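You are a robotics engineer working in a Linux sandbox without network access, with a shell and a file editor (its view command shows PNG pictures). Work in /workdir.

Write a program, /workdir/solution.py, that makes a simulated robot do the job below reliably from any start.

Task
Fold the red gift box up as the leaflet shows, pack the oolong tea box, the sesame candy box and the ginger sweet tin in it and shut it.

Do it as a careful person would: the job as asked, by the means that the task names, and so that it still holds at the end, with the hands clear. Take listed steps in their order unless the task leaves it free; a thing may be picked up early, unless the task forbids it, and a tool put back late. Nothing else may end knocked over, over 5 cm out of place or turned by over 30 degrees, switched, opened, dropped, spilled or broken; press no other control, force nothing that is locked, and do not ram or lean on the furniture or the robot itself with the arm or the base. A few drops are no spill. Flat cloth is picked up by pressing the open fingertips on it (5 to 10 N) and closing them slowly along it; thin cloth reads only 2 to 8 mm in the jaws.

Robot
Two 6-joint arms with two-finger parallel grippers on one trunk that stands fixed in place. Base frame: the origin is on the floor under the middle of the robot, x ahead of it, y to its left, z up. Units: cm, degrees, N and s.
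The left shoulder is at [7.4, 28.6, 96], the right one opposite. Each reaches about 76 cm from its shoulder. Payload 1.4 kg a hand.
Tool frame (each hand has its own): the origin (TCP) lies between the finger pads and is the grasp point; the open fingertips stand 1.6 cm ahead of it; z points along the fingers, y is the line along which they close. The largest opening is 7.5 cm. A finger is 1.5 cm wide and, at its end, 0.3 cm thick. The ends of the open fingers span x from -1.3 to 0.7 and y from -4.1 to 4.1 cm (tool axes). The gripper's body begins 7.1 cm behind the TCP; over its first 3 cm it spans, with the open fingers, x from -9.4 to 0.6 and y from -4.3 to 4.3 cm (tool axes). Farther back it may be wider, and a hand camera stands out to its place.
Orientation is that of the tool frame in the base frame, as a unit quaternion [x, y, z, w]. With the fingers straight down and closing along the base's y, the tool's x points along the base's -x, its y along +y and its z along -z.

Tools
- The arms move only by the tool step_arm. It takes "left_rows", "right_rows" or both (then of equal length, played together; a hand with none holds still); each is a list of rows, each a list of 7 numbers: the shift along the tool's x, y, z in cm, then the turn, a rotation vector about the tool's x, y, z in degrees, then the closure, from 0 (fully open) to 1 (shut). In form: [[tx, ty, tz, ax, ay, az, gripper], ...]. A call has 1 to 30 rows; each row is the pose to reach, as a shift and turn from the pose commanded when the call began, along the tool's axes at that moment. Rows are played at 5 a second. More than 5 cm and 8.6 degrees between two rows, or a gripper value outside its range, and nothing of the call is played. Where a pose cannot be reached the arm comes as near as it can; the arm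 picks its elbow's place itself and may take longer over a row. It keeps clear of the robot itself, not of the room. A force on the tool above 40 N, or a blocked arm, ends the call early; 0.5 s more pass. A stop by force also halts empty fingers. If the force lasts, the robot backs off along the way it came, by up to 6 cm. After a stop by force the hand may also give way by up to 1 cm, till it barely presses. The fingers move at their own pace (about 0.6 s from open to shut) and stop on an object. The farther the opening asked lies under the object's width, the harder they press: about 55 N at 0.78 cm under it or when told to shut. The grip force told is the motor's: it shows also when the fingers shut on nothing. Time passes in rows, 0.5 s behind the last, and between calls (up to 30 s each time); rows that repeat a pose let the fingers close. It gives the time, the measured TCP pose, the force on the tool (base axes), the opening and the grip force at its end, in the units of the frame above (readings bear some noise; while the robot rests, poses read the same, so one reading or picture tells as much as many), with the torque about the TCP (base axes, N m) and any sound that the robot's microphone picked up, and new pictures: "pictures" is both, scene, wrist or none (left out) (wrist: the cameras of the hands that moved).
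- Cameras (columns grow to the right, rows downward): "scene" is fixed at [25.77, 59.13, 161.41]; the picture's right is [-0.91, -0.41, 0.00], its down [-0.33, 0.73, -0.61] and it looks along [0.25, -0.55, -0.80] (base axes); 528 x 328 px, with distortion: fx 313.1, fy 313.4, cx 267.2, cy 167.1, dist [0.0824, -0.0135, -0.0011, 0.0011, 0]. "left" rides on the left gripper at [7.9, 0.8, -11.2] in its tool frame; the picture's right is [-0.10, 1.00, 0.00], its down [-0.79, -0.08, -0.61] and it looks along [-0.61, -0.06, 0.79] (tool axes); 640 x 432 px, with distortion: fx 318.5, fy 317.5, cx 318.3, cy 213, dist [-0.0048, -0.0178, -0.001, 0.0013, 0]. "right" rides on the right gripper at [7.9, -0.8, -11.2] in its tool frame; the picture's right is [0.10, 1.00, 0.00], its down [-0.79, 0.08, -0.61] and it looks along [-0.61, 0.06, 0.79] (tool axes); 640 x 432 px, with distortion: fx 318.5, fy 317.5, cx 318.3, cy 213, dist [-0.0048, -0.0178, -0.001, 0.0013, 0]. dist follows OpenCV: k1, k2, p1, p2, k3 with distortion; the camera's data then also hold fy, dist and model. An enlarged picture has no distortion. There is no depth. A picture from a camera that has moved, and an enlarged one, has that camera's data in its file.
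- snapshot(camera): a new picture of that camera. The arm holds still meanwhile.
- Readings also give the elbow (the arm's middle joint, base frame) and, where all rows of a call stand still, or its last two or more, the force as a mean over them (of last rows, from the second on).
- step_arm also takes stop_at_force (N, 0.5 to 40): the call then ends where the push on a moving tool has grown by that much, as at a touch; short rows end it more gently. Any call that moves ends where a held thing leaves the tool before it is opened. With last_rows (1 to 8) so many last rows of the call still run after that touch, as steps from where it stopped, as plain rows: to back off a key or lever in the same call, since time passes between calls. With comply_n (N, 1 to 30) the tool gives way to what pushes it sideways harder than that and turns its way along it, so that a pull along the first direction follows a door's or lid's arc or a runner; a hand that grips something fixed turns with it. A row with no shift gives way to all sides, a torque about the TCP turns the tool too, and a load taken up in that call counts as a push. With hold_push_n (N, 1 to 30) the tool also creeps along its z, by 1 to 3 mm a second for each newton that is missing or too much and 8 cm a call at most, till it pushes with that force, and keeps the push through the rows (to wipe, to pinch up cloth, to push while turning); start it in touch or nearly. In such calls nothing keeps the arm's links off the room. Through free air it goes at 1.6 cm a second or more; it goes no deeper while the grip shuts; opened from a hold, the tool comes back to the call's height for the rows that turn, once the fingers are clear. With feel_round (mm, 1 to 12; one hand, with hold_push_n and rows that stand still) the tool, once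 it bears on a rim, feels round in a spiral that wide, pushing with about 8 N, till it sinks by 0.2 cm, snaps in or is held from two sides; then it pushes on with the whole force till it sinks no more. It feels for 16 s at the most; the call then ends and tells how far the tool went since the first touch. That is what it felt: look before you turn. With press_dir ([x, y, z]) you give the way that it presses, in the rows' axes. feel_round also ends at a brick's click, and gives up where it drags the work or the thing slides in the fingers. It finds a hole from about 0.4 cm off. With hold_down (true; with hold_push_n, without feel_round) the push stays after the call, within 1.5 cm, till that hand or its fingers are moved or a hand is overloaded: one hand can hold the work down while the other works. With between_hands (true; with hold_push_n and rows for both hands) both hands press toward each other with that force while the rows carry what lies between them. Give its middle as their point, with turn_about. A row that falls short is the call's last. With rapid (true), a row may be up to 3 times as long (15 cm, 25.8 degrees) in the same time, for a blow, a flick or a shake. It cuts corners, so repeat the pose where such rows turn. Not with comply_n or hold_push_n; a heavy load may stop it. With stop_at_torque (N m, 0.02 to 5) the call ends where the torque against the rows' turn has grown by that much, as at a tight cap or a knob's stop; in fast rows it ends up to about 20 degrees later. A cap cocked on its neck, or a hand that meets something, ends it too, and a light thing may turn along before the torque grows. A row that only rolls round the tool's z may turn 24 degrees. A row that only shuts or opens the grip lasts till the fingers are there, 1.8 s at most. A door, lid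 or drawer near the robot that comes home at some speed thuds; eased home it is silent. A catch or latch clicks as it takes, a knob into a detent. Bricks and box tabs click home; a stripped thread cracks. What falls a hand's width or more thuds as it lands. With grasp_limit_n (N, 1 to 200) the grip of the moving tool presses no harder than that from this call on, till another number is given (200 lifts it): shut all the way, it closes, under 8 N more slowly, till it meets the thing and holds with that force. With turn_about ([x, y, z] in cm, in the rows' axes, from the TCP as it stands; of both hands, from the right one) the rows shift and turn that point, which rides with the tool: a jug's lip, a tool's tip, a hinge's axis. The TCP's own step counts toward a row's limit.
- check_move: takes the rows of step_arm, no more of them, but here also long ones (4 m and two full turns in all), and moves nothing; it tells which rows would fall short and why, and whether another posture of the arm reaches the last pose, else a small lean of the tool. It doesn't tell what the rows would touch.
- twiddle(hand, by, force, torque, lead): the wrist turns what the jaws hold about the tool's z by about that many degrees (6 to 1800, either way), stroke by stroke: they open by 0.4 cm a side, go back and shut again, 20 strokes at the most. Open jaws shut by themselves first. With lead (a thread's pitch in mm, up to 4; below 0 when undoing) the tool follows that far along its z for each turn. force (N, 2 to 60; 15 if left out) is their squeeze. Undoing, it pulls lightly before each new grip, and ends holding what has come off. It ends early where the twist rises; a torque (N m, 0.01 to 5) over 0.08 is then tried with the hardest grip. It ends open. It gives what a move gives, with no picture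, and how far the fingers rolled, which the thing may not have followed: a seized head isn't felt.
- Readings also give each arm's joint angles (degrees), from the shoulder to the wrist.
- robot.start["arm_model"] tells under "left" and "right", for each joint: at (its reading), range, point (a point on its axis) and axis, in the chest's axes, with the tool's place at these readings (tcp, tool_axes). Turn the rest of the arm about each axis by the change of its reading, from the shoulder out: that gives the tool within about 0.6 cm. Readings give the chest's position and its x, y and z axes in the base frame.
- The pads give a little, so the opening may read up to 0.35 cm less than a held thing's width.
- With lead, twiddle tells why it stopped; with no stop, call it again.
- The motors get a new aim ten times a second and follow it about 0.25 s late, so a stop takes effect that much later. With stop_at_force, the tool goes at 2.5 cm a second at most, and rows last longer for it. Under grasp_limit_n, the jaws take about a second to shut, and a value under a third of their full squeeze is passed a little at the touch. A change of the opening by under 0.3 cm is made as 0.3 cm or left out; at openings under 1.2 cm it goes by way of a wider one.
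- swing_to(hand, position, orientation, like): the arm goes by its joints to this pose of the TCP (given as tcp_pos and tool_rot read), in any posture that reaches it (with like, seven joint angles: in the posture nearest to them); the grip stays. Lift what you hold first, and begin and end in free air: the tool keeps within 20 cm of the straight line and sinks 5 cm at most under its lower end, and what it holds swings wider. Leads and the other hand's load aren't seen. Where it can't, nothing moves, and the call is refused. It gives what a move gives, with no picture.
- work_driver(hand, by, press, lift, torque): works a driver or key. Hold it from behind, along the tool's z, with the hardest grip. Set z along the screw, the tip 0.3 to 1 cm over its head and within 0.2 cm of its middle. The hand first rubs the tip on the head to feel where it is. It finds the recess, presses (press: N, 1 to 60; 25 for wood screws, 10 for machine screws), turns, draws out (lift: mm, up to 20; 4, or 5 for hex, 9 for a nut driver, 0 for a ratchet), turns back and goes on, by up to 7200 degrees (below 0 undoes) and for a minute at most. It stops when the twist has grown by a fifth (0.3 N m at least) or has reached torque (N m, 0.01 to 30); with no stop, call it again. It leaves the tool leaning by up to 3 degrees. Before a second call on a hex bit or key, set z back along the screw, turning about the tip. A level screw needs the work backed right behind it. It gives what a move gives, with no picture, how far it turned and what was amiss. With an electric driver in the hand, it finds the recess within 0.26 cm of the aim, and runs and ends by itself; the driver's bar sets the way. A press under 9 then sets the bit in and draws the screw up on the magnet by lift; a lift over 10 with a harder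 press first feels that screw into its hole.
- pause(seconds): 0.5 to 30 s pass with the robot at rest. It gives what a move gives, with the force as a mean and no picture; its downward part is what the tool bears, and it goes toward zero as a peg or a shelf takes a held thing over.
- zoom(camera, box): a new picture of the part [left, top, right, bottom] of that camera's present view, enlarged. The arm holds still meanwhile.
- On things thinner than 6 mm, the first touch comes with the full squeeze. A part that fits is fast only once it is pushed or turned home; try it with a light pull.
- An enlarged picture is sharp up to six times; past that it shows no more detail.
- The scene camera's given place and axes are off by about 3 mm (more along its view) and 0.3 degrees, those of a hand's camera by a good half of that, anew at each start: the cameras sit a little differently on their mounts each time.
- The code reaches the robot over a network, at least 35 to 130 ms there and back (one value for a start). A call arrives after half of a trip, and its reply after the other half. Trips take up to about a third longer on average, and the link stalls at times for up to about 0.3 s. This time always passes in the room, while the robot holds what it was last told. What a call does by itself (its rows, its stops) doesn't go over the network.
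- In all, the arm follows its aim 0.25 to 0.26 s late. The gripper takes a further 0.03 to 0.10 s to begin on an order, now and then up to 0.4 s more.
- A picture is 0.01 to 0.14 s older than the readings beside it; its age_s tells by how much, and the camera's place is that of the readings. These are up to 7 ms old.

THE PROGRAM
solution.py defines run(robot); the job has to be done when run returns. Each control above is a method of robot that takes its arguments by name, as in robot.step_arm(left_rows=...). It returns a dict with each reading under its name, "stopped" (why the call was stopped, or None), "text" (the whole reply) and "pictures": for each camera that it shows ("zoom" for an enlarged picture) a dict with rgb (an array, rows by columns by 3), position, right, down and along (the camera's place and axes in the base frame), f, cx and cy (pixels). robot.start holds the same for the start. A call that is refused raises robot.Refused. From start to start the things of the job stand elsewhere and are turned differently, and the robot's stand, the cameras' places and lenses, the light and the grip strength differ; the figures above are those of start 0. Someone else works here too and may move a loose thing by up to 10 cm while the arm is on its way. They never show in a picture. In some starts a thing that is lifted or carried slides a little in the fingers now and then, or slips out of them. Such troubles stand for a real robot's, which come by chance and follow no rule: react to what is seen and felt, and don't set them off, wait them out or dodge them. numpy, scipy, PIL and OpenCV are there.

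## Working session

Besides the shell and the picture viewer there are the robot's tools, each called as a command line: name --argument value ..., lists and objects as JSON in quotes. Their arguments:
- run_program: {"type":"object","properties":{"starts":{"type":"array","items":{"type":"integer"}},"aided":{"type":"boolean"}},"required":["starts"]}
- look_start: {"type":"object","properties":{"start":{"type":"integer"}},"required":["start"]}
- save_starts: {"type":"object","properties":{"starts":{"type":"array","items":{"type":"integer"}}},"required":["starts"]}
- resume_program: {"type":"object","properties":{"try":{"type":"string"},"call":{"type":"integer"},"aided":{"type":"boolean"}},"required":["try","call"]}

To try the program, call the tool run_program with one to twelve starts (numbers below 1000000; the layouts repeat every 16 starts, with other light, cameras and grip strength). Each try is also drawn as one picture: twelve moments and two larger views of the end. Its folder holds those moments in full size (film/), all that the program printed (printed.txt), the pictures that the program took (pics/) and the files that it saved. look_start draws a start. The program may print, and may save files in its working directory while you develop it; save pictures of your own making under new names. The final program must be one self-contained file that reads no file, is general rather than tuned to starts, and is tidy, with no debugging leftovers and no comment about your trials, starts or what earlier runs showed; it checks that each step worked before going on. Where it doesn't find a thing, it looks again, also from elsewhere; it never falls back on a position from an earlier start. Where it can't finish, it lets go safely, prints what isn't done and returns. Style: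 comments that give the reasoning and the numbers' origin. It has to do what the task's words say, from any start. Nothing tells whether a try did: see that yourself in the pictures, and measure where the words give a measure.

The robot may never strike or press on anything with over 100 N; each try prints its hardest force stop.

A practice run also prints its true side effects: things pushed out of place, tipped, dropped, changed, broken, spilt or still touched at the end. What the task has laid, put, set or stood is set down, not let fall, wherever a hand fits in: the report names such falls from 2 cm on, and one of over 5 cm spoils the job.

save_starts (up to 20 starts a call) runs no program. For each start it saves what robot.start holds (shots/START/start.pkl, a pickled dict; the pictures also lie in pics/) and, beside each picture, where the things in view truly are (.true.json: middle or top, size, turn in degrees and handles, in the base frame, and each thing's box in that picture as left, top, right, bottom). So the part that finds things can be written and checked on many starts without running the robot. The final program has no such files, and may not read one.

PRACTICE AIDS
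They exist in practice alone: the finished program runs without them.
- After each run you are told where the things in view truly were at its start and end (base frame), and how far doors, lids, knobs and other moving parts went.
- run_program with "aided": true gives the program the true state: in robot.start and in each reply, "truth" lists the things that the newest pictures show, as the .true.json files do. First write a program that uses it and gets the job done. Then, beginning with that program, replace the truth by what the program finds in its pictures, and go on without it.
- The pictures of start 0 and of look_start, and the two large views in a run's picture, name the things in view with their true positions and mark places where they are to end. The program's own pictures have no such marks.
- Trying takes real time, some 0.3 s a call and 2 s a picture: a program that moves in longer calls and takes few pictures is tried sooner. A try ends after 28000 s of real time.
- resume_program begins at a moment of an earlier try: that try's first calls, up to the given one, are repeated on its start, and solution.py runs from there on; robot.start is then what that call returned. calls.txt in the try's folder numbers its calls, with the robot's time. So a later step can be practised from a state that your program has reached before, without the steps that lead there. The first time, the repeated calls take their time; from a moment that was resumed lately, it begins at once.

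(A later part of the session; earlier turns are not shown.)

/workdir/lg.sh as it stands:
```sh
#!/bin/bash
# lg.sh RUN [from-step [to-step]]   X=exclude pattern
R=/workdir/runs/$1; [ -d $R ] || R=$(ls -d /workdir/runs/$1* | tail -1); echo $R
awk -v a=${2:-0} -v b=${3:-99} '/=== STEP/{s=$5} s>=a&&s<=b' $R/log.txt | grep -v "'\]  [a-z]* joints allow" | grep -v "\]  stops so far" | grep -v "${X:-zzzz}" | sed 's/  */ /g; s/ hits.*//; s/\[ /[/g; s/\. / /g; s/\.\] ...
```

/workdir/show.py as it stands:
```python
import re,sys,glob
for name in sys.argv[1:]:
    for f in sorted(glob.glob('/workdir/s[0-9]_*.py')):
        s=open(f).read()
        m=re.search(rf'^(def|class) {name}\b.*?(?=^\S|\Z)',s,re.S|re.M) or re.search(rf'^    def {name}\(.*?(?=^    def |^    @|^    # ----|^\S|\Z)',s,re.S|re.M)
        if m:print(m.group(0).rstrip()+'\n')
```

```bash
cd /workdir && N=40 W=190 X="zzz" ./lg.sh 087_start89 11 16; echo -----;  N=80 W=190 X=" go " ./lg.sh 087_start97 11 16; echo; N=30 W=190 X=" go " ./lg.sh 087_start93 15 16
```

```text
/workdir/runs/087_start89
822  === STEP 11 pack ginger sweet tin real 2054
826  go find_item:2404 r tip [30.5 7.5 24.5] goal [29.9 6.9 24.2] F [-1.2 1.4 1.6] w 7.50 g 0
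830  go pick:2427 r tip [26.4 10.5 9.1] goal [25.1 10.1 8.9] F [1.4 -3.5 0.4] w 6.60 g 0
831  item shift:2422 ginger True [32.9 -11.5 73.5 0 ] moved [-1.1 1.5 -0.9 0 ] ([34.1, -12.6, 75.3], 48.0, 0)
832  go pick:2433 r tip [24.4 6.5 3.4] goal [24.3 6.3 3.3] F [-1.2 0.7 0.5] w 6.60 g 0
833  item shift:2422 ginger True [32.7 -11.3 73.6 0 ] moved [-0.2 0.2 0.1 0 ] ([34.1, -12.6, 75.3], 48.0, 0)
834  go pick:2441 r tip [24.3 5.9 3 ] goal [24.2 5.8 3 ] F [1.3 -1.2 1.5] w 6.60 g 0
835  go pick:2441 r tip [23.6 4.9 1.5] goal [23.7 4.9 1.2] F [-0.1 1.2 2 ] w 6.59 g 0
836  go pick:2441 r tip [23.5 5 1.4] goal [23.7 4.9 0.2] F [3.7 0.5 9 ] w 6.58 g 0
837  go pick:2446 r tip [25.6 8.2 8 ] goal [25.6 8.4 8.2] F [0.2 -0.1 -1.3] w 6.60 g 0
841  go find_item:2404 r tip [30.5 7.5 24.1] goal [29.9 6.9 24.2] F [1 -0.4 -2.5] w 7.50 g 0
845  go pick:2427 r tip [26.4 10.5 9.3] goal [25.1 10.1 8.9] F [0.4 -1.5 0.8] w 6.60 g 0
846  item shift:2422 ginger True [32.9 -11.7 73.6 0 ] moved [-1.1 1.3 -0.8 0 ] ([34.1, -12.6, 75.3], 48.0, 0)
847  go pick:2433 r tip [24.6 6.7 3.6] goal [24.5 6.4 3.4] F [0.7 0.8 1.1] w 6.60 g 0
848  item shift:2422 ginger True [32.6 -11.3 73.5 0 ] moved [-0.3 0.4 -0.1 0 ] ([34.1, -12.6, 75.3], 48.0, 0)
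849  go pick:2441 r tip [24.2 5.7 3 ] goal [24.2 5.7 2.9] F [-0.4 1.4 0.2] w 6.60 g 0
850  go pick:2441 r tip [23.7 4.9 1.5] goal [23.7 4.8 1.1] F [1.3 0.8 3.3] w 6.59 g 0
851  go pick:2441 r tip [23.6 5 1.4] goal [23.7 4.8 0.1] F [3.3 0.9 8.9] w 6.58 g 0
852  go pick:2446 r tip [25.8 8 7.7] goal [25.6 8.3 8.1] F [-0.6 0.1 -1.1] w 6.60 g 0
856  go find_item:2404 r tip [30.5 7.5 24.1] goal [29.9 6.9 24.2] F [1.1 0.1 -1.8] w 7.50 g 0
860  go pick:2427 r tip [26.4 10.3 9 ] goal [25.1 10.1 8.9] F [2.1 -3.9 -0.4] w 6.60 g 0
861  item shift:2422 ginger True [32.7 -11.8 73.5 0 ] moved [-1.3 1.2 -0.9 0 ] ([33.9, -12.8, 75.3], 46.0, 0)
862  go pick:2433 r tip [24.8 6.6 3.6] goal [24.7 6.3 3.3] F [-0.6 0.4 1.3] w 6.60 g 0
863  item shift:2422 ginger True [32.6 -11.5 73.5 0 ] moved [-0.1 0.3 0 0 ] ([33.9, -12.8, 75.3], 46.0, 0)
864  go pick:2441 r tip [24.5 5.8 2.9] goal [24.4 5.8 2.9] F [-1.4 1.8 -0.4] w 6.60 g 0
865  go pick:2441 r tip [24 5 1.5] goal [24 4.9 1.1] F [1.2 1.8 3.6] w 6.59 g 0
866  go pick:2441 r tip [23.9 5 1.4] goal [24 4.9 0.1] F [3 -0.3 10.3] w 6.58 g 0
867  go pick:2446 r tip [26 8.1 7.9] goal [25.8 8.4 8.1] F [0.8 -1 -2.5] w 6.60 g 0
871  go find_item:2404 r tip [30.5 7.5 24.2] goal [29.9 6.9 24.2] F [-2 2 1] w 7.50 g 0
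875  go pick:2427 r tip [26.5 10.4 9.2] goal [25.1 10.1 8.9] F [-3.6 1.4 -0.7] w 6.60 g 0
876  item shift:2422 ginger True [32.6 -12.1 73.5 0 ] moved [-1.4 0.9 -0.9 0 ] ([33.8, -13.0, 75.3], 44.0, 0)
877  go pick:2433 r tip [25 6.7 3.5] goal [25 6.3 3.3] F [2 -2.8 1.7] w 6.60 g 0
878  item shift:2422 ginger True [32.4 -11.8 73.5 0 ] moved [-0.1 0.3 0 0 ] ([33.8, -13.0, 75.3], 44.0, 0)
879  go pick:2441 r tip [24.8 5.7 3 ] goal [24.7 5.8 2.9] F [-0 0.4 0.1] w 6.60 g 0
880  go pick:2441 r tip [24.1 5 1.5] goal [24.2 4.9 1.1] F [0.5 -0.2 3.4] w 6.59 g 0
881  go pick:2441 r tip [23.9 5 1.4] goal [24.2 4.9 0.1] F [2.7 1.4 9.6] w 6.58 g 0
882  go pick:2446 r tip [26.4 8.3 8 ] goal [26.1 8.4 8.1] F [1 -3.6 -0.1] w 6.60 g 0
886  go find_item:2404 r tip [30.6 7.5 24.2] goal [29.9 6.9 24.2] F [0.4 0.1 -1.3] w 7.50 g 0
890  go pick:2427 r tip [26.3 10.4 9.3] goal [25.1 10.1 8.9] F [-1.2 1.3 0.1] w 6.60 g 0
891  item shift:2422 ginger True [32.5 -12.3 73.7 0 ] moved [-1.5 0.7 -0.7 0 ] ([33.7, -13.1, 75.3], 39.0, 0)
-----
/workdir/runs/087_start97
866  === STEP 11 pack ginger sweet tin real 2037
871  item shift:2422 ginger True [47.3 -9.8 74 0 ] moved [0.3 0.2 -0.4 0 ] ([47.1, -8.8, 75.3], 12.0, 0)
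873  item shift:2422 ginger True [47.2 -9.5 74 0 ] moved [-0.1 0.3 -0 0 ] ([47.1, -8.8, 75.3], 12.0, 0)
878  ! pick:2451 ['r'] stopped in row 5 (right hand): the held thing left the tool; the commanded pose is now the measured one stopped in row 5 (right hand): the held thing left the tool; th
886  see look_in:2494 [40.5 12.3 -122.5] err [0.1 0 0.4] Lwalltop=90(81) Rwalltop=90(86) Rinner=90(94)
888  item lies_in_box:2507 ginger True [38.2 13.6 74.3 -122.5] moved [2.2 5.1 0 0 ] ([46.2, -9.4, 75.3], 10.0, 0)
888  === STEP 12 tidy [<<run_path>.Item object at 0x7f5344a31940>, <<run_path>.Item object at 0x7f5344a36850>, <<run_path>.Item object at 0x7f5344a36990>] real 2073
891  see look_in:2494 [40.5 12.3 -122.5] err [0.1 0 0.4] Lwalltop=90(81) Rwalltop=90(86) Rinner=90(94)
893  item lies_in_box:2507 oolong True [44.9 11.8 74.3 -123.3] moved [1.4 0.2 0 -0.8] ([43.8, 12.1, 75.4], 56.0, 0)
896  see look_in:2494 [40.5 12.3 -122.4] err [0.1 0 0.4] Lwalltop=90(81) Rwalltop=90(86) Rinner=90(94)
898  item lies_in_box:2507 sesame True [39.6 15.9 74.3 -120.9] moved [-0.6 0.2 0 1.5] ([39.1, 16.7, 75.2], 58.0, 0)
901  see look_in:2494 [40.5 12.3 -122.6] err [0.1 0 0.3] Lwalltop=89(81) Rwalltop=90(86) Rinner=90(94)
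903  item lies_in_box:2507 ginger True [36 9.2 74.3 -122.6] moved [-0.1 0.7 0 0 ] ([46.2, -9.4, 75.3], 10.0, 0)
903  === STEP 13 fold_wing left real 2086
903  place fold_wing:1896 [41.5 12 -91 ]
907  see __init__:1327 [40.4 12.3 -122.6] err [0.1 0 0.3] front=90(90) Lwalltop=89(81) Rwalltop=90(86) Rinner=90(94)
913  see hold:1406 [41.8 11.7 -91.7] err [0 0 0.1] Lwalltop=89(81) Linner=90(98) Rwalltop=90(86) Rinner=90(94)
918  see stroke:1791 [41.8 11.7 -91.7] err [0 0 0.2] lid=-20(-20) Lwalltop=89(81) Linner=90(98) Llidwing=-0(-0) Rwalltop=90(86) Rinner=90(94)
937  see stroke:1798 [41.8 11.8 -91.7] err [0.1 0.1 0.1] lid=-30(-27) Lwalltop=89(81) Linner=90(98) Llidwing=143(142) Rwalltop=90(86)
941  see stroke:1806 [41.8 11.8 -91.6] err [0.1 0.1 0.3] lid=-33(-29) Lwalltop=89(81) Linner=90(98) Llidwing=146(146) Rwalltop=90(86)
945  see stroke:1806 [41.8 11.8 -91.7] err [0.1 0.1 0.2] lid=-33(-29) Lwalltop=89(81) Linner=90(98) Llidwing=151(152) Rwalltop=90(86)
951  see stroke:1814 [41.8 11.8 -91.5] err [0.1 0.1 0.4] lid=-25(-23) Lwalltop=89(81) Linner=90(98) Llidwing=91(91) Rwalltop=90(86)
952  === STEP 14 fold_wing right real 2266
952  place fold_wing:1896 [42.5 12 -91 ]
961  see __init__:1327 [41.8 11.7 -91.3] err [0.1 0 0.6] front=90(89) Lwalltop=89(81) Linner=90(98) Rwalltop=90(86) Rinner=90(94)
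961  learn __init__:1327 left
966  see hold:1406 [42.1 11.8 -90.8] err [0.1 0.1 0 ] Lwalltop=89(81) Linner=90(98) Rwalltop=90(86) Rinner=90(94)
971  see stroke:1791 [42.1 11.8 -91.1] err [0.1 0.1 -0.2] lid=-24(~-23) Lwalltop=89(81) Linner=90(98) Rwalltop=90(86) Rinner=90(94) Rlidwing=-1(-0)
991  see stroke:1798 [42 11.8 -91.6] err [0.1 0.1 0.3] lid=-31(-28) Lwalltop=89(81) Linner=90(98) Rwalltop=90(86) Rinner=90(94) Rlidwing=147(147)
991  learn stroke:1798 right
996  see stroke:1806 [42 11.9 -91.6] err [0.1 0.2 0.3] lid=-31(-28) Lwalltop=89(81) Linner=90(98) Rwalltop=90(86) Rinner=90(94) Rlidwing=151(151)
996  learn stroke:1806 right
1003  see stroke:1814 [42.1 11.8 -91.2] err [0.2 0.1 -0.3] lid=-24(-23) Lwalltop=89(81) Linner=90(98) Rwalltop=90(86) Rinner=90(94) Rlidwing=89(90)
1004  === STEP 15 shut real 2419
1004  place shut:2236 [41 11 -92]
1008  see hold:1406 [41.3 11.3 -91.2] err [0.1 0.1 -0.3] Lwalltop=89(81) Linner=90(98) Rwalltop=90(86)
1018  see close_lid:2205 [41.2 11.1 -91.4] err [0.1 0.1 -0.5] lid=-23(-22) tuckflap=59(57) Lwalltop=89(81) Linner=90(98) Rwalltop=90(86) Rinner=90(94)
1041  see close_lid:2217 [40.8 11 -91.7] err [0.1 0.2 0.2] lid=55(54) tuckflap=114(123) Lwalltop=89(81) Linner=90(98) Rwalltop=90(86) Rinner=90(94)
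1041  learn close_lid:2217 left
1055  see close_lid:2231 [40.5 10.8 -91.6] err [0 0.1 0.3] lid=83(92) tuckflap=90(88) Lwalltop=89(81) Linner=90(98) Rwalltop=90(86) Rinner=90(94)
1055  learn close_lid:2231 left
1059  see close_lid:2205 [40.7 10.8 -91.6] err [0.2 0.1 0.3] lid=84(92) tuckflap=88(88) Lwalltop=89(81) Linner=90(98) Rwalltop=90(86) Rinner=90(94)
1074  see close_lid:2217 [42.9 10.1 -90.6] err [2.4 -0.6 1.3] lid=79(91) tuckflap=90(88) Lwalltop=89(81) Linner=90(98) Rwalltop=90(86) Rinner=90(94)
1081  see close_lid:2231 [42.9 10.6 -90.5] err [2.4 -0.1 1.3] lid=81(91) tuckflap=90(88) Lwalltop=89(81) Linner=90(98) Rwalltop=90(86) Rinner=90(94)
1085  see close_lid:2205 [42.9 10.7 -90.7] err [2.4 -0 1.2] lid=81(91) tuckflap=90(88) Lwalltop=89(81) Linner=90(98) Rwalltop=90(86) Rinner=90(94)
1100  see close_lid:2217 [45.4 8.3 -88.7] err [4.9 -2.4 3.1] lid=85(92) tuckflap=88(88) Lwalltop=89(81) Linner=90(98) Rwalltop=90(86) Rinner=90(94)
1107  see close_lid:2231 [45.3 10.3 -88.6] err [4.8 -0.4 3.3] lid=80(92) tuckflap=90(88) Lwalltop=89(81) Linner=90(98) Rwalltop=90(86) Rinner=90(94)
1111  see close_lid:2205 [45.3 10.3 -88.7] err [4.8 -0.4 3.1] lid=80(92) tuckflap=90(88) Lwalltop=89(81) Linner=90(98) Rwalltop=90(86) Rinner=90(94)
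1126  see close_lid:2217 [47.5 10 -87 ] err [7 -0.7 4.9] lid=80(92) tuckflap=89(88) Lwalltop=89(81) Linner=90(98) Rwalltop=90(86) Rinner=90(94)
1133  see close_lid:2231 [47.5 10 -87 ] err [7 -0.7 4.9] lid=79(92) tuckflap=89(88) Lwalltop=89(81) Linner=90(98) Rwalltop=90(86) Rinner=90(94)
1133  FAILED Stuck('the lid does not stay shut')
1135  === END real 2611

/workdir/runs/087_start93
833  === STEP 15 shut real 2288
833  place shut:2236 [41 11 -92]
837  see hold:1406 [41.2 11.1 -91.6] err [-0 -0 -0.1] Lwalltop=89(79) Linner=90(100) Rwalltop=88(80) Rinner=90(99)
847  see close_lid:2205 [41.1 11 -91.8] err [0 -0 0.6] lid=-20(-19) tuckflap=54(53) Lwalltop=89(79) Linner=90(100) Rwalltop=88(80)
864  ! close_lid:2215 ['l'] stopped in row 1 (left hand): the held thing left the tool; the commanded pose is now the measured one stopped in row 1 (left hand): the held thing left the tool;
870  see close_lid:2217 [40.7 10.8 -92 ] err [-0 -0.1 0.5] lid=62(54) tuckflap=101(122) Lwalltop=89(79) Linner=90(100) Rwalltop=88(80) Rinner=90(99)
884  see close_lid:2231 [40.1 10.8 -90.1] err [-0 -0.1 0.4] lid=78(92) tuckflap=105(88) Lwalltop=89(79) Linner=90(100) Rwalltop=88(80) Rinner=90(99)
884  learn close_lid:2231 left
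887  see close_lid:2205 [40.1 10.8 -90 ] err [-0 -0.1 0.5] lid=82(92) tuckflap=106(88) Lwalltop=89(79) Linner=90(100) Rwalltop=88(80) Rinner=90(99)
901  see close_lid:2217 [42.8 10.5 -88.8] err [-0 -0.1 0.6] lid=81(91) tuckflap=90(88) Lwalltop=89(79) Linner=90(100) Rwalltop=88(80) Rinner=90(99)
907  see close_lid:2231 [42.8 10.5 -88.9] err [-0 -0.1 0.6] lid=81(91) tuckflap=89(88) Lwalltop=89(79) Linner=90(100) Rwalltop=88(80) Rinner=90(99)
910  see close_lid:2205 [42.8 10.5 -88.9] err [-0 -0.1 0.5] lid=81(91) tuckflap=89(88) Lwalltop=89(79) Linner=90(100) Rwalltop=88(80) Rinner=90(99)
924  see close_lid:2217 [45.6 10.2 -89 ] err [-0 -0.1 0.5] lid=81(91) tuckflap=89(88) Lwalltop=89(79) Linner=90(100) Rwalltop=88(80) Rinner=90(99)
930  see close_lid:2231 [45.5 10.2 -89 ] err [-0 -0.1 0.4] lid=82(91) tuckflap=88(88) Lwalltop=89(79) Linner=90(100) Rwalltop=88(80) Rinner=90(99)
933  see close_lid:2205 [45.5 10.2 -89.1] err [-0 -0.1 0.3] lid=83(91) tuckflap=89(88) Lwalltop=89(79) Linner=90(100) Rwalltop=88(80) Rinner=90(99)
947  see close_lid:2217 [48.1 10.1 -89.3] err [0 -0.1 0.1] lid=82(91) tuckflap=89(88) Lwalltop=89(79) Linner=90(100) Rwalltop=88(80) Rinner=90(99)
953  see close_lid:2231 [48.1 10.2 -89.3] err [0 -0.1 0.1] lid=81(91) tuckflap=88(88) Lwalltop=89(79) Linner=90(100) Rwalltop=88(80) Rinner=90(99)
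953  FAILED Stuck('the lid does not stay shut')
955  === END real 2497
```

```bash
cd /workdir && cat pic.py; ls runs/087_start89/pics | tail -50 | tr '\n' ' '; python3 pic.py 2 640 087_start89 831 833
```

```text
"""pic.py RUN cols width t0:t1[:cam] ... | n numbers: pictures of the records with those call numbers"""
import sys,pickle,glob,os,numpy as np,cv2
def run_dir(r):return sorted(glob.glob(f'/workdir/runs/{r}*'))[-1] if not os.path.isdir(f'/workdir/runs/{r}') else f'/workdir/runs/{r}'
def records(r):
    d=run_dir(r);f=open(d+'/rec.pkl','rb');R=[]
    while f.peek(1):R.append(pickle.load(f))
    if not os.path.exists(d+'/hash.pkl'):pickle.dump({int(cv2.imread(p).sum(dtype=np.int64)):p for p in glob.glob(d+'/pics/*.png')},open(d+'/hash.pkl','wb'))
    H=pickle.load(open(d+'/hash.pkl','rb'))
    for x in R:
        x['run']=os.path.basename(d)
        for v in x['views']:v['file']=H.get(v['hash'])
    return R
def mosaic(ims,cols,w):
    h=int(w*.66);W=np.zeros((h*((len(ims)+cols-1)//cols),w*cols,3),np.uint8)
    for i,(t,im) in enumerate(ims):
        k=min(w/im.shape[1],h/im.shape[0]);im=cv2.resize(im,None,fx=k,fy=k,interpolation=cv2.INTER_AREA if k<1 else cv2.INTER_CUBIC)[:h,:w].copy();cv2.putText(im,t,(3,13),0,.45,(255,255,0),1)
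        W[h*(i//cols):h*(i//cols)+im.shape[0],w*(i%cols):w*(i%cols)+im.shape[1]]=im
    cv2.imwrite('/workdir/v.png',W)
if __name__=='__main__':
    ims=[]
    for a in sys.argv[3:]:
        if not a[0].isdigit() or '_' in a:R=records(a);continue
        n,_,k=a.partition('.');x=min(R,key=lambda x:abs(x['n']-int(n)))
        ims+=[(f"{x['run'][4:]} {x['n']}",cv2.imread(v['file'])) for i,v in enumerate(x['views']) if k=='' or i==int(k)]
    mosaic(ims,int(sys.argv[1]),int(sys.argv[2]))
909_right.json 909_right.png 914_scene.json 914_scene.png 915_right.json 915_right.png 918_scene.json 918_scene.png 919_right.json 919_right.png 922_right.json 922_right.png 924_right.json 924_right.png 929_scene.json 929_scene.png 930_right.json 930_right.png 933_scene.json 933_scene.png 934_right.json 934_right.png 937_right.json 937_right.png 939_right.json 939_right.png 944_scene.json 944_scene.png 945_right.json 945_right.png 948_scene.json 948_scene.png 949_right.json 949_right.png 952_right.json 952_right.png 954_right.json 954_right.png 959_scene.json 959_scene.png 960_right.json 960_right.png 963_scene.json 963_scene.png 964_right.json 964_right.png 967_right.json 967_right.png 969_right.json 969_right.png 
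```

```bash
cd /workdir && N=120 W=170 X=" go " ./lg.sh 087_start99 2 3; python3 show.py back_wall bring_back with_floor_held
```

```text
/workdir/runs/087_start99
109  === STEP 2 back_wall real 217
112  see hold_floor:1531 [45.5 17 -4.3] err [-0 0 0.4]
115  see hold_floor:1534 [45.6 17.1 -4.2] err [-0 0.1 0.5] front=69(70)
127  see lift_lid:1568 [45.6 17.1 -4.2] err [-0 0 0.5] back=0(-0) lid=7(7) tuckflap=1(1)
150  see turn_page:1609 [45.3 18 -3 ] err [0.1 0.1 -0.3] back=46(47) lid=11(11) tuckflap=5(4)
168  see prebend_back:1630 [45.3 17.9 -3 ] err [0.1 0.1 -0.4] back=61(62) lid=-0(-1)
174  see set_backstop:1635 [45.2 18 -3.2] err [0.1 0.1 0.4]
191  see push_back_wall:1646 [45.1 17.8 -1.3] err [0 0 0.3] back=148(134) lid=-1(-0)
195  see overfold_back:1658 [45.1 17.7 -1.3] err [-0 -0.1 0.3] back=167(144) lid=-16(-0) Lbackear=-25(-15) Rbackear=-26(-15)
209  see fold_back:1702 [45 15.9 3.8] err [0.1 0 0.4] front=72(73) back=83(84) lid=-7(-8) Lbackear=-13(-11) Rbackear=-12(-11)
213  see set_backstop:1635 [45 15.9 3.8] err [0.1 0 0.4]
227  see push_back_wall:1646 [45 15.5 4.9] err [0 -0.1 0.6] back=137(137) lid=-6(-7)
231  see overfold_back:1658 [45 15.5 5 ] err [-0 0 0.6] back=163(146) lid=-14(-7) Lbackear=-25(-22) Rbackear=-23(-22)
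246  see fold_back:1702 [45.2 13.4 10.8] err [0.1 0.1 0.4] front=73(74) back=84(84) lid=-8(-9) Lbackear=-14(-12) Rbackear=-13(~-12)
251  see __init__:1327 [45.2 13.4 10.8] err [0.1 0.1 0.5] front=74(74)
262  see hold:1410 [45.4 14 12.2] err [0.1 0.1 -0.2] front=80(~80)
265  see __init__:1327 [45.5 14 12.2] err [0.2 0.1 -0.1] front=80(80)
276  see hold:1410 [45.4 14.1 12.2] err [0.1 -0 -0.2] front=81(~82)
279  see __init__:1327 [45.5 14.1 12.2] err [0.2 0 -0.1] front=82(82)
290  see hold:1410 [45.4 14.3 12.2] err [0.1 -0 -0.1] front=83(~84)
293  see __init__:1327 [45.4 14.3 12.2] err [0.1 -0 -0.1] front=84(84)
304  see hold:1410 [45.4 14.4 12.2] err [0.1 0.1 -0.1] front=84(~85)
304  FAILED Stuck('the front wall slips out of the fingers')
306  === END real 727
def back_wall(b):
    """It has to stay at 87 or more, or its ears will stand up in the way of the side walls' tops."""
    held_at = None

    def with_floor_held(action, *arguments):
        nonlocal held_at
        if held_at is None or np.abs((b.box.place - held_at) / (2, 2.5, 6)).max() > 1:
            if held_at is not None:
                leave_floor(b)
            bring_back(b)
            hold_floor(b)
            held_at = b.box.place.copy()
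        attempt(b, 'left', action, *arguments)

    for push in (6, 7, 8, 6, 7, 8):
        if b.angle('back wall') >= 35:
            break
        if b.box.point('tuck flap', (0, 32, 0))[2] < 1.4:
            with_floor_held(lift_lid, push)
        if b.box.point('tuck flap', (0, 32, 0))[2] >= 1.4:
            with_floor_held(turn_page)
    if b.angle('back wall') < 30:
        raise Stuck('the lid cannot be lifted')
    target = 147.5
    for _ in range(4):
        for enough in (57, 50, 50):
            if b.angle('back wall') < enough:
                with_floor_held(prebend_back)
        if held_at is not None:
            leave_floor(b)
            held_at = None
        bring_back(b)
        attempt(b, 'left', fold_back, target)
        if b.angle('back wall') >= 87:
            break
        target += 3 * (b.angle('back wall') > 70)
    b.park('right', 'left')
    if b.angle('back wall') < 80:
        raise Stuck('the back wall does not stay up')
    if b.box.place[0] < b.home[0] - 4:        # too near the trunk for the left hand to take it
        bring_back(b)

def bring_back(b):
    """Carry a box that has slid far from its place back there, by the front wall."""
    if np.abs((b.box.place - b.home) / (4, 4.5, 12)).max() > 1:
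        b.park('left')
        hold(b, 'right', b.home, 82)
        let_go(b)
        b.see('right', guess={'front wall': (80, 8)})

    def with_floor_held(action, *arguments):
        nonlocal held_at
        if held_at is None or np.abs((b.box.place - held_at) / (2, 2.5, 6)).max() > 1:
            if held_at is not None:
                leave_floor(b)
            bring_back(b)
            hold_floor(b)
            held_at = b.box.place.copy()
        attempt(b, 'left', action, *arguments)

    for push in (6, 7, 8, 6, 7, 8):
        if b.angle('back wall') >= 35:
            break
        if b.box.point('tuck flap', (0, 32, 0))[2] < 1.4:
            with_floor_held(lift_lid, push)
        if b.box.point('tuck flap', (0, 32, 0))[2] >= 1.4:
            with_floor_held(turn_page)
    if b.angle('back wall') < 30:
        raise Stuck('the lid cannot be lifted')
    target = 147.5
    for _ in range(4):
        for enough in (57, 50, 50):
            if b.angle('back wall') < enough:
                with_floor_held(prebend_back)
        if held_at is not None:
            leave_floor(b)
            held_at = None
        bring_back(b)
        attempt(b, 'left', fold_back, target)
        if b.angle('back wall') >= 87:
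            break
        target += 3 * (b.angle('back wall') > 70)
    b.park('right', 'left')
    if b.angle('back wall') < 80:
        raise Stuck('the back wall does not stay up')
    if b.box.place[0] < b.home[0] - 4:        # too near the trunk for the left hand to take it
        bring_back(b)
```

View /workdir/v.png

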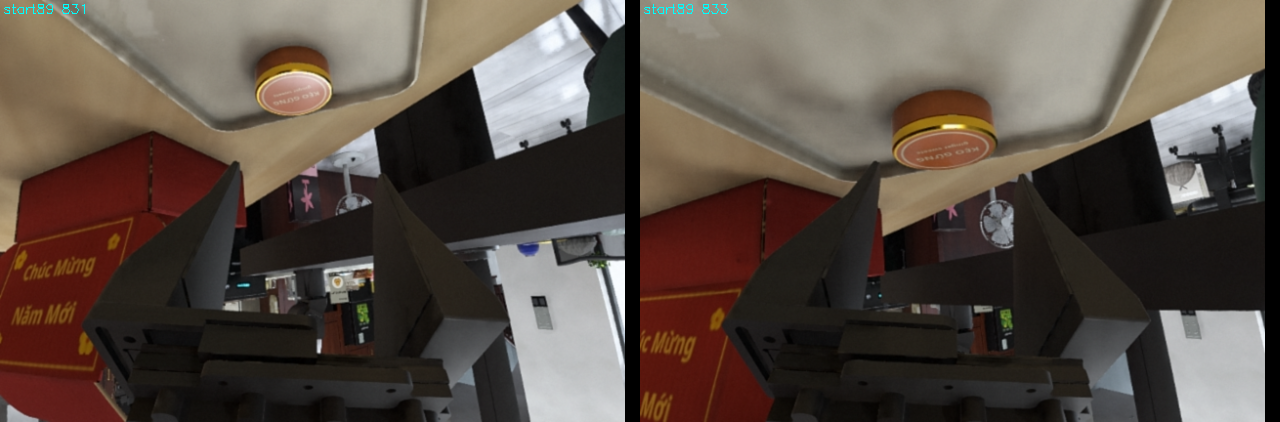

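```bash
cd /workdir && sed -n '/^class Grip/,/^def fold_flap/p' s5_fold.py
```

```text
class Grip:
    """One hand's pinch on the front wall, by which the box is carried and held down."""

    def __init__(self, b, hand, wide):
        self.b, self.hand, self.wide = b, hand, wide
        b.approach(hand, lambda: Grip.pose(b.box, hand, wide, min(90, b.angle('front wall')), 12, .4), 'front wall')
        self.box, self.angle = b.box.copy(), min(90, b.angle('front wall'))
        b.move(hand, self.at(self.angle, 9, .4), self.at(self.angle, closure=.4), speed=2)
        b.move(hand, self.at(self.angle), self.at(self.angle), grasp_limit_n=45)

    @staticmethod
    def pose(box, hand, wide, angle=90, radius=4.8, closure=1, press=0, lift=0):
        """The hand leans toward its own end of the box; `wide` leaves the room over the box free."""
        s = END[hand]
        x, lean = (4.5, 47) if wide else (6.5, 34) if hand == 'left' else (5.5, 25)
        R = box.R @ rot_x(90 - angle) @ rot_y(s * lean) @ aimed(0, 0, 90 - 90 * s)
        place = vec(s * x, -DEPTH - radius * cos(angle), HALF_CARD + lift + radius * sin(angle))
        return Goal(box.origin + box.R @ place, R, closure, vec(0, 0, -press) if press else None)

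    def at(self, *how, **more):
        return Grip.pose(self.box, self.hand, self.wide, *how, **more)

    def holds(self):
        """Card between the pads reads 0.2 cm, and the box has to be where the hand took it."""
        slip = (self.b.box.place - self.box.place) / (2, 2, 7)
        return .08 < self.b.width(self.hand) < .8 and np.abs(slip).max() < 1

    def carry(self, goal):
        b, arm = self.b, self.b.arm[self.hand]

        def holder_gap(place):
            pose = Grip.pose(Box(place), self.hand, self.wide, self.angle)
            q, miss = arm.solve(pose.p, pose.R)
            return min(arm.slack(q) / 3 - 2 * miss, trunk_gap(arm.spheres(q, 1)) + 1.5)

        slip, goals = self.box.place - b.box.place, []
        for place in way_to(b, goal, holder_gap):
            start = self.box.place
            for self.box.place in np.linspace(start, place + slip, int(np.abs((place - start) / (2, 2, 5)).max()) + 2)[1:]:
                goals.append(self.at(self.angle, lift=.15))
        b.relax(self.hand)
        b.move(self.hand, *goals, speed=1.5, turn=4)
        short = (goals[-1].p - b.pose(self.hand)[0])[:2]
        if np.linalg.norm(short) > 2.5:     # more than the arm's usual lag: it has not got there
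            self.box.place[:2] -= short
        b.box.place = self.box.place - slip

    def press(self, angle, force=13):
        """Hold the box down, with the front wall at this angle."""
        self.b.move(self.hand, self.at(angle, press=force), speed=1)
        self.angle = self.b.box.angles['front wall'] = angle

    def stand(self):
        """Bring the front wall exactly upright."""
        self.b.track(self.hand, self.at(max(self.angle, 86), press=5), self.at(90, press=5), speed=1)
        self.press(90, 14)

    def release(self):
        b, hand = self.b, self.hand
        b.track(hand, self.at(max(self.angle, 86), press=5), self.at(89, press=5), speed=1)
        b.relax(hand)
        b.move(hand, self.at(89))
        b.move(hand, self.at(89, closure=.4), self.at(89, closure=.4))
        b.move(hand, self.at(87, 12, .4), speed=2)


def let_go(b):
    if b.grip:
        grip, b.grip = b.grip, None
        grip.release()
        b.park(grip.hand)


def hold(b, hand, place=None, angle=90.5, wide=False):
    """Have the box held down by this hand, at the given place or where it is."""
    if b.grip and (b.grip.hand, b.grip.wide) != (hand, wide):
        let_go(b)
    for _ in range(4):
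        b.grip = b.grip or Grip(b, hand, wide)
        if b.grip.holds():
            far = place is not None and np.abs((place - b.box.place) / (1, 1, 3)).max() > 1
            if far:
                b.grip.carry(place)
            b.grip.press(angle)
            b.see(moved=3 if far else 1)
            if b.grip.holds():
                return
        let_go(b)
        b.see(hand, guess={'front wall': (88, 8)}, moved=5)
    raise Stuck('the front wall slips out of the fingers')


# -------------------------------------------------------------------- the front and back walls

LINE = -5       # X at which the hands lift these walls: holder and lifter in line, or the blank turns


def attempt(b, hand, action, *arguments):
    """Do one try of something; if the hand is stopped by force, draw it back and tell so."""
    try:
        return action(b, *arguments)
    except Bumped:
        b.back_off(hand)
        b.see(hand, moved=3)
        return False


def lift_front(b):
    """Give the front wall a first bend, so that a fingertip can get under it.

    Nothing slides under flat card. So the inner pad of an open finger is pressed against the cut
    edge and takes it up by friction, while the left hand holds the floor down.
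    """
    holder, ahead = aimed(280, 40, 180), vec(0, 1, 0)
    b.travel('left', b.at((LINE, 6, 6), holder, 1))
    b.approach('right', lambda: b.at((LINE, -14, 6), aimed(90, 6, 180), 0))
    b.look('left')
    b.move('left', b.at((LINE, 3.5, 2), holder), b.at((LINE, 3.5, .3), holder), speed=2)
    b.move('left', b.at((LINE, 3.5, .3), holder, force=(0, -3, -22)), speed=1)

    def pad(y, z, force=None, closure=0):
        return b.at((LINE, y, z), R, closure, finger(R, ahead, closure), force)

    def pad_now():
        return b.tip('right', finger(R, ahead))

    # Each try leaves a little more set; a steeper hand then gets further under the edge.
    for tilt, push, down in ((8, 12, 6), (15, 12, 6), (28, 10, 4), (28, 9, 4)):
        R = aimed(90, tilt, 180)
        b.move('right', pad(-15, 2), pad(-14.2, .1), pad(-14.2, .1, (0, 0, -3)), speed=1)
        b.look('right')
        z0 = pad_now()[2]
        b.move('right', pad(-13.2, z0, (0, 5, -3)), pad(-13.2, z0, (0, push + 2, -down)), speed=.6)
        b.look('right')
        y0 = pad_now()[1]
        for arc in ((0, 3, 6, 9, 12), (15, 18), (21,), (24,), (27,), (30,), (35,), (42,), (49,), (56,)):
            b.move('right', *[pad(y0 + 6.8 - 6.8 * cos(a), z0 + 6.8 * sin(a),
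                                  rot_x(-a) @ (0, push * min(1, (70 - a) / 40), min(5, a / 3))) for a in arc], speed=.3)
            if pad_now()[2] > 3.8 or pad_now()[1] > y0 + 3:
                break
        if pad_now()[2] > 3.7 and pad_now()[1] < y0 + 3.5:
            break
        b.move('right', pad(-15, pad_now()[2]), pad(-16, 3), speed=1)
    R = aimed(90, 30, 180)
    b.move('right', pad(-11.5, 3.5, (0, 4, 1)), pad(-9.5, 3.8, (0, 5, 1)), speed=1)
    b.move('right', pad(-13, 2.5), pad(-18, 2.5), pad(-17, 2, closure=1), pad(-17, 1.5, closure=1), speed=1)
    b.move('left', b.at((LINE, 3.5, .4), holder), b.at((LINE, 5, 3), holder), speed=1.5)
    b.see('right', guess={'front wall': (14, 10)})


def on_wall(b, wall, angle, push=0, drag_down=0, radius=5.4):
    """A shut fingertip on the outer face of the front or the back wall."""
    if wall == 'front wall':
        s, x, R = -1, -3, aimed(72, ramp(angle, (30, 48), (70, 35)), 190)
    else:
        s, x, R = 1, LINE, rot_y(-10) @ aimed(280, ramp(angle, (60, 58), (90, 45), (125, 30)), 190)
    force = (0, -s * (push * sin(angle) * (1 if push < 12 else .8) + drag_down * cos(angle)),
             push * cos(angle) - drag_down * sin(angle))
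    return b.at(b.box.point(wall, (x, s * (DEPTH + radius), -.45), {wall: angle}), R, 1, force=force)


def ears_of(wall):
    return [f'{hand} {wall.split()[0]} ear' for hand in END]


def ease_off(b, hand, wall):
    """Let an overfolded wall rise behind the fingertip."""
    b.move(hand, on_wall(b, wall, 140, 6), *[on_wall(b, wall, a) for a in range(135, 70, -10)], speed=1.5)


def fold_front(b, push):
    """From 134 on the wall's flat ears bear on the side walls; 15 N take it to about 138."""
    wall, holder, start = 'front wall', aimed(277, 48, 180), b.angle('front wall')
    b.travel('left', b.at((-3, 5.5, 2.5), holder, 1))
    b.look('left')
    b.move('left', b.at((-3, 5.5, .3), holder), b.at((-3, 5.5, .3), holder, force=(0, -3, -18)), speed=1.5)
    before = max(8, start - 15)
    b.travel('right', on_wall(b, wall, before, radius=9), wanted=.8)
    b.look('right')
    b.move('right', on_wall(b, wall, before, radius=5.8))
    b.track('right', *[on_wall(b, wall, a, 6) for a in np.arange(start, 138, 12)], speed=1.5)
    b.relax('right')
    b.move('right', on_wall(b, wall, 145, push), speed=1)
    b.wait(30)
    ease_off(b, 'right', wall)
    b.move('right', on_wall(b, wall, 60, radius=12))
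    b.move('left', b.at((-3, 5.5, .5), holder), b.at((-3, 12, 6), holder), speed=2)
    b.see('right', guess={wall: (83, 12), **dict.fromkeys(ears_of(wall), (-8, 10))}, moved=2)


def front_wall(b):
    """It need not stay quite upright, as it will be held in the fingers."""
    push = 15
    for _ in range(5):
        if b.angle('front wall') < 7:
            attempt(b, 'right', lift_front)
        if b.angle('front wall') >= 7:
            attempt(b, 'right', fold_front, push)
        if b.angle('front wall') >= 76:
            return
        push += 4 * (b.angle('front wall') > 60)
    raise Stuck('the front wall does not stay up')


FLOOR_HOLDER = rot_y(-18) @ aimed(90, 27, 180)      # the right hand, reaching over the front wall
BACKSTOP = aimed(88, 52, 180)


def hold_floor(b):
    b.approach('right', lambda: b.at((LINE, -3, 11), FLOOR_HOLDER, 1))
    b.move('right', *[b.at((LINE, y, z), FLOOR_HOLDER) for y, z in ((0, 7), (.4, 2), (.2, .3))], speed=2)
    b.move('right', b.at((LINE, .2, .3), FLOOR_HOLDER, force=(0, 2, -20)), speed=1)
    b.see(guess={'front wall': (b.angle('front wall') - 5, 7)})     # the hand leans on it a little


def leave_floor(b):
    b.move('right', *[b.at((LINE, y, z), FLOOR_HOLDER) for y, z in ((.2, .6), (-.8, 5), (-3, 10))], speed=2)


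def lift_lid(b, push):
    """Take the far edge of the tuck flap up by friction, as with the front wall."""
    R, back = aimed(270, 10, 180), vec(0, -1, 0)
    point = finger(R, back)

    def pad(y, z, force=None):
        return b.at((LINE, y, z), R, 0, point, force)

    def on_edge(a, force):
        give = min(1, a / 16)       # the two outer creases give a little under the pull
        edge = b.box.point('tuck flap', (0, 32, -HALF_CARD), {'back wall': a, 'lid': 13 * give, 'tuck flap': 4 * give})
        inward = (vec(0, DEPTH, 0) - edge) / np.linalg.norm(vec(0, DEPTH, 0) - edge)
        turned = rot_y(-.6 * min(a, 25)) @ aimed(270, ramp(a, (0, 10), (20, 18)), 180)
        return b.at(edge + inward * min(a / 100, .2) + (LINE, 0, z0), turned, 0, point,
                    force * inward + min(1.5, a / 4) * vec(0, -sin(a), cos(a)))

    b.travel('left', pad(30, 10))
    b.look('left')
    b.move('left', pad(33.2, 2), pad(33, .1), pad(33, .1, (0, 0, -3)), speed=1.5)
    b.look('left')
    z0 = b.tip('left', point)[2]
    b.move('left', pad(32, z0, (0, -4, -3)), pad(32, z0, (0, -1 - push, -3)), speed=.6)
    b.look('left')
    b.move('left', *[on_edge(a, push) for a in (0, 1, 2, 3, 5)], speed=.4)
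    b.move('left', *[on_edge(a, push) for a in (8, 12, 16, 20, 24)], speed=1)
    b.wait(2)
    b.move('left', on_edge(16, 2), on_edge(8, 1), pad(35, 3), speed=1.5)
    b.see('left', guess={'back wall': (0, 2), 'lid': (7, 5), 'tuck flap': (1, 2)})


def on_page(b, angle, radius, closure=1, pull=0, lift=0):
    """The left hand's pinch on the tuck flap, in polar terms about the back wall's crease."""
    R = rot_x(max(angle + 4, 34) - 90) @ rot_y(-ramp(angle, (5, 35), (80, 30))) @ DOWN
    return b.at(vec(-4, DEPTH + radius * cos(angle), HALF_CARD + radius * sin(angle)), R, closure, np.zeros(3),
                rot_x(angle) @ (0, pull, lift))


def turn_page(b):
    """Turn back wall, lid and tuck flap over like a page; a pull keeps the outer creases straight."""
    R = b.box.R.T @ on_page(b, 0, 0).R
    _, y, z = b.box.point('tuck flap', (0, 30, 0)) - (0, DEPTH, HALF_CARD)
    start, radius = max(12, np.degrees(np.arctan2(z, y))), np.hypot(y, z) + .7

    def under(y, z):
        return b.at((-3.4, y, z), R, .3, finger(R, (0, -1, 0), .3))

    if start < 15:
        edge = b.box.point('tuck flap', (0, 32, 0))[1]
        b.travel('left', under(edge + 2.5, 2), wanted=1)
        b.look('left')
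        b.track('left', under(edge + 1.5, .8), under(edge - 2.2, .8), speed=1.5)
    else:
        b.approach('left', lambda: on_page(b, start, radius + 6, .3))
    b.move('left', on_page(b, start - 1, radius, .3), speed=1)
    b.move('left', *[on_page(b, start, radius, closure) for closure in (.6, 1, 1)], grasp_limit_n=40)
    if b.width('left') > .08:
        radius = np.hypot(*b.tip('left', np.zeros(3))[1:] - (DEPTH, HALF_CARD))
        for a in (16, 22, 28, 34, 40, 46, 56, 68, 80, 92, 100, 105):
            if a > start:
                pull = ramp(a, (16, 3), (22, 7), (46, 7), (70, 3))
                b.track('left', on_page(b, a, radius, 1, pull, 1.5), speed=2, free=vec(0, cos(a), sin(a)))
        b.wait(20)
        b.relax('left')
        b.move('left', *[on_page(b, a, radius, 1, 1) for a in (95, 80, 68, 60)], speed=2)
        start = 60
    b.relax('left')
    b.move('left', on_page(b, start, radius, .3), on_page(b, start - 2, 31, .3), speed=2)
    if start == 60:
        b.see('left', guess={'back wall': (50, 20), 'lid': (9, 5), 'tuck flap': (4, 4)})
    else:
        b.see('left', guess={name: (b.angle(name), 5) for name in ('back wall', 'lid')})


def behind_wall(b, angle, by):
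    return on_wall(b, 'back wall', angle).shifted(b.box.R @ by)


def prebend_back(b):
    """While the floor is still held down, bend the wall till the lid meets that hand. About 60
    degrees stay, and from there on the push on the wall is too light to tip the box up."""
    wall, start = 'back wall', b.angle('back wall')
    b.travel('left', behind_wall(b, start - 14, (-2, 6, 3)))
    b.look('left')
    b.move('left', on_wall(b, wall, start - 14), speed=2)
    b.track('left', *[on_wall(b, wall, a, ramp(a - start, (0, 1), (45, 6.5), (75, 11)), radius=5.1)
                      for a in np.arange(128, start, -9)[::-1]], speed=1.5)
    b.wait(20)
    b.relax('left')
    b.move('left', *[on_wall(b, wall, a) for a in range(110, 45, -10)], behind_wall(b, 50, (-2, 6, 3)), speed=1.5)
    b.see('left', guess={wall: (62, 12), 'lid': (4, 6)})


def set_backstop(b):
    """The right fingertip on the table before the front wall keeps the box from sliding."""
    b.approach('right', lambda: b.at((LINE, -10, 3), BACKSTOP, 1))
    b.track('right', b.at((LINE, -7.9, 1.5), BACKSTOP), b.at((LINE, -6.9, .6), BACKSTOP), speed=1.5)
    b.move('right', b.at((LINE, -6.7, 0), BACKSTOP, force=(0, 3, -14)), speed=1)


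def push_back_wall(b, start):
    """The tip slides toward the crease on the way, and its friction helps to keep the floor down.
    Under this load the arm gives, and the wall stays 10 to 15 degrees behind the aim."""
    b.track('left', *[on_wall(b, 'back wall', a, ramp(a - start, (0, 1), (45, 6.5)) + ramp(a, (95, 0), (140, 5.4)),
                              ramp(a - start, (0, .5), (25, 1.5)) * (a < 110), ramp(a, (65, 5.5), (100, 4.8), (134, 5.3)))
                      for a in np.arange(143, start - 4, -9.5)[::-1]], speed=1.5)
    b.see('left', guess={'back wall': (128, 30), 'lid': (b.angle('lid'), 6)}, moved=2)


def overfold_back(b, target):
    """Press the wall down to the target. Its ears bear on the side walls and have to be bent back,
    which takes 18 to 33 N; near 150 they give way all at once, and the push has to be eased."""
    wall, lid = 'back wall', b.angle('lid')
    b.relax('left')
    for push in range(18, 34, 3):
        b.move('left', on_wall(b, wall, 147, push), speed=1)
        b.wait(1)
        angle = max(b.angle(wall) + 3, 143)     # from 146 on the lid lies on the right hand
        b.see('left', guess={wall: (angle, 7), 'lid': (min(lid, 154 - angle), 6),
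                             **dict.fromkeys(ears_of(wall), (-1.9 * (angle - 135), 4))}, moved=2)
        if not 115 < b.angle(wall) < target:
            break
    if b.angle(wall) > 115:
        push -= ramp(b.angle(wall), (147, 0), (151, 4))
        b.move('left', on_wall(b, wall, 147, push), speed=1)
        b.wait(25)
    return push


def bend_lid_back(b, push):
    """Lifting has left the lid bent forward, where its wings would bar the side walls' way. While
    the wall is still held down, the right hand raises the lid to 120 and so bends it back. With
    no backstop, the wall has to be pressed so steeply that the box stays put by friction."""
    b.move('left', Goal(*b.pose('left'), 1, b.box.R @ (0, -.15 * push, -.85 * push)), speed=1)
    way = [b.at((LINE, y, z), BACKSTOP) for y, z in ((-9.5, 1.5), (-10.5, 5), (-8.5, 8.5), (-4.5, 11))]
    b.relax('right')
    b.track('right', *way, speed=1.5)
    b.wait(8)
    b.relax('right')
    b.move('right', way[-2], b.at((LINE, -16, 7), BACKSTOP), speed=2)


def fold_back(b, target):
    wall, start = 'back wall', b.angle('back wall')
    b.travel('left', behind_wall(b, start - 14, (-2, 6, 3)))
    set_backstop(b)
    b.look('left')
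    b.move('left', on_wall(b, wall, start - 14), speed=2)
    for _ in range(3):
        if b.angle(wall) < 115:
            push_back_wall(b, b.angle(wall))
    push = overfold_back(b, target) if b.angle(wall) >= 115 else 0
    if b.angle(wall) >= 115:
        bend_lid_back(b, push)
        ease_off(b, 'left', wall)
        guess = {wall: (90, 12), 'lid': (-8, 8), **{name: (.7 * b.angle(name), 10) for name in ears_of(wall)}}
    else:
        b.relax('right')
        b.move('right', b.at((LINE, -8.5, .6), BACKSTOP), b.at((LINE, -16, 7), BACKSTOP))
        guess = {wall: (65, 20), 'lid': (b.angle('lid'), 6)}
    b.relax('left')
    b.move('left', on_wall(b, wall, 70), behind_wall(b, 70, (0, 6, 5)), speed=2)
    b.see('left', 'right', guess={**guess, 'front wall': (b.angle('front wall'), 8)}, moved=3)


def bring_back(b):
    """Carry a box that has slid far from its place back there, by the front wall."""
    if np.abs((b.box.place - b.home) / (4, 4.5, 12)).max() > 1:
        b.park('left')
        hold(b, 'right', b.home, 82)
        let_go(b)
        b.see('right', guess={'front wall': (80, 8)})


def back_wall(b):
    """It has to stay at 87 or more, or its ears will stand up in the way of the side walls' tops."""
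    held_at = None

    def with_floor_held(action, *arguments):
        nonlocal held_at
        if held_at is None or np.abs((b.box.place - held_at) / (2, 2.5, 6)).max() > 1:
            if held_at is not None:
                leave_floor(b)
            bring_back(b)
            hold_floor(b)
            held_at = b.box.place.copy()
        attempt(b, 'left', action, *arguments)

    for push in (6, 7, 8, 6, 7, 8):
        if b.angle('back wall') >= 35:
            break
        if b.box.point('tuck flap', (0, 32, 0))[2] < 1.4:
            with_floor_held(lift_lid, push)
        if b.box.point('tuck flap', (0, 32, 0))[2] >= 1.4:
            with_floor_held(turn_page)
    if b.angle('back wall') < 30:
        raise Stuck('the lid cannot be lifted')
    target = 147.5
    for _ in range(4):
        for enough in (57, 50, 50):
            if b.angle('back wall') < enough:
                with_floor_held(prebend_back)
        if held_at is not None:
            leave_floor(b)
            held_at = None
        bring_back(b)
        attempt(b, 'left', fold_back, target)
        if b.angle('back wall') >= 87:
            break
        target += 3 * (b.angle('back wall') > 70)
    b.park('right', 'left')
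    if b.angle('back wall') < 80:
        raise Stuck('the back wall does not stay up')
    if b.box.place[0] < b.home[0] - 4:        # too near the trunk for the left hand to take it
        bring_back(b)


def wall_place(b):
    """Where the long walls are raised; with the box nearer than x = 43 the left arm meets the trunk."""
    low = aimed(90, 30, 180)
    steep = aimed(90, 8, 180)
    keys = [('right', b.at((LINE, -18, 2), low, 0, finger(low, (0, 1, 0)))),
            ('right', b.at((LINE, -13, 1), steep, 0, finger(steep, (0, 1, 0)), (0, 12, 0))),
            ('right', on_wall(b, 'front wall', 8, radius=9)), ('right', on_wall(b, 'front wall', 148)),
            ('right', b.at((LINE, .2, .3), FLOOR_HOLDER, 1)), ('right', b.at((LINE, -7.5, 0), BACKSTOP, 1)),
            ('left', b.at((-3, 5.5, .3), aimed(277, 48, 180), 1)), ('left', on_page(b, 105, 24)),
            ('left', on_page(b, 58, 31)), ('left', on_wall(b, 'back wall', 36)),
            ('left', b.at((LINE, 37, 2), aimed(270, 10, 180), 0))]
    return b.best_place((45, 13, 0), keys, 43)


# ---------------------------------------------------------------------------- ears and lid wings

def fold_flap(b, hand, flap, touch, entry, parents):
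```

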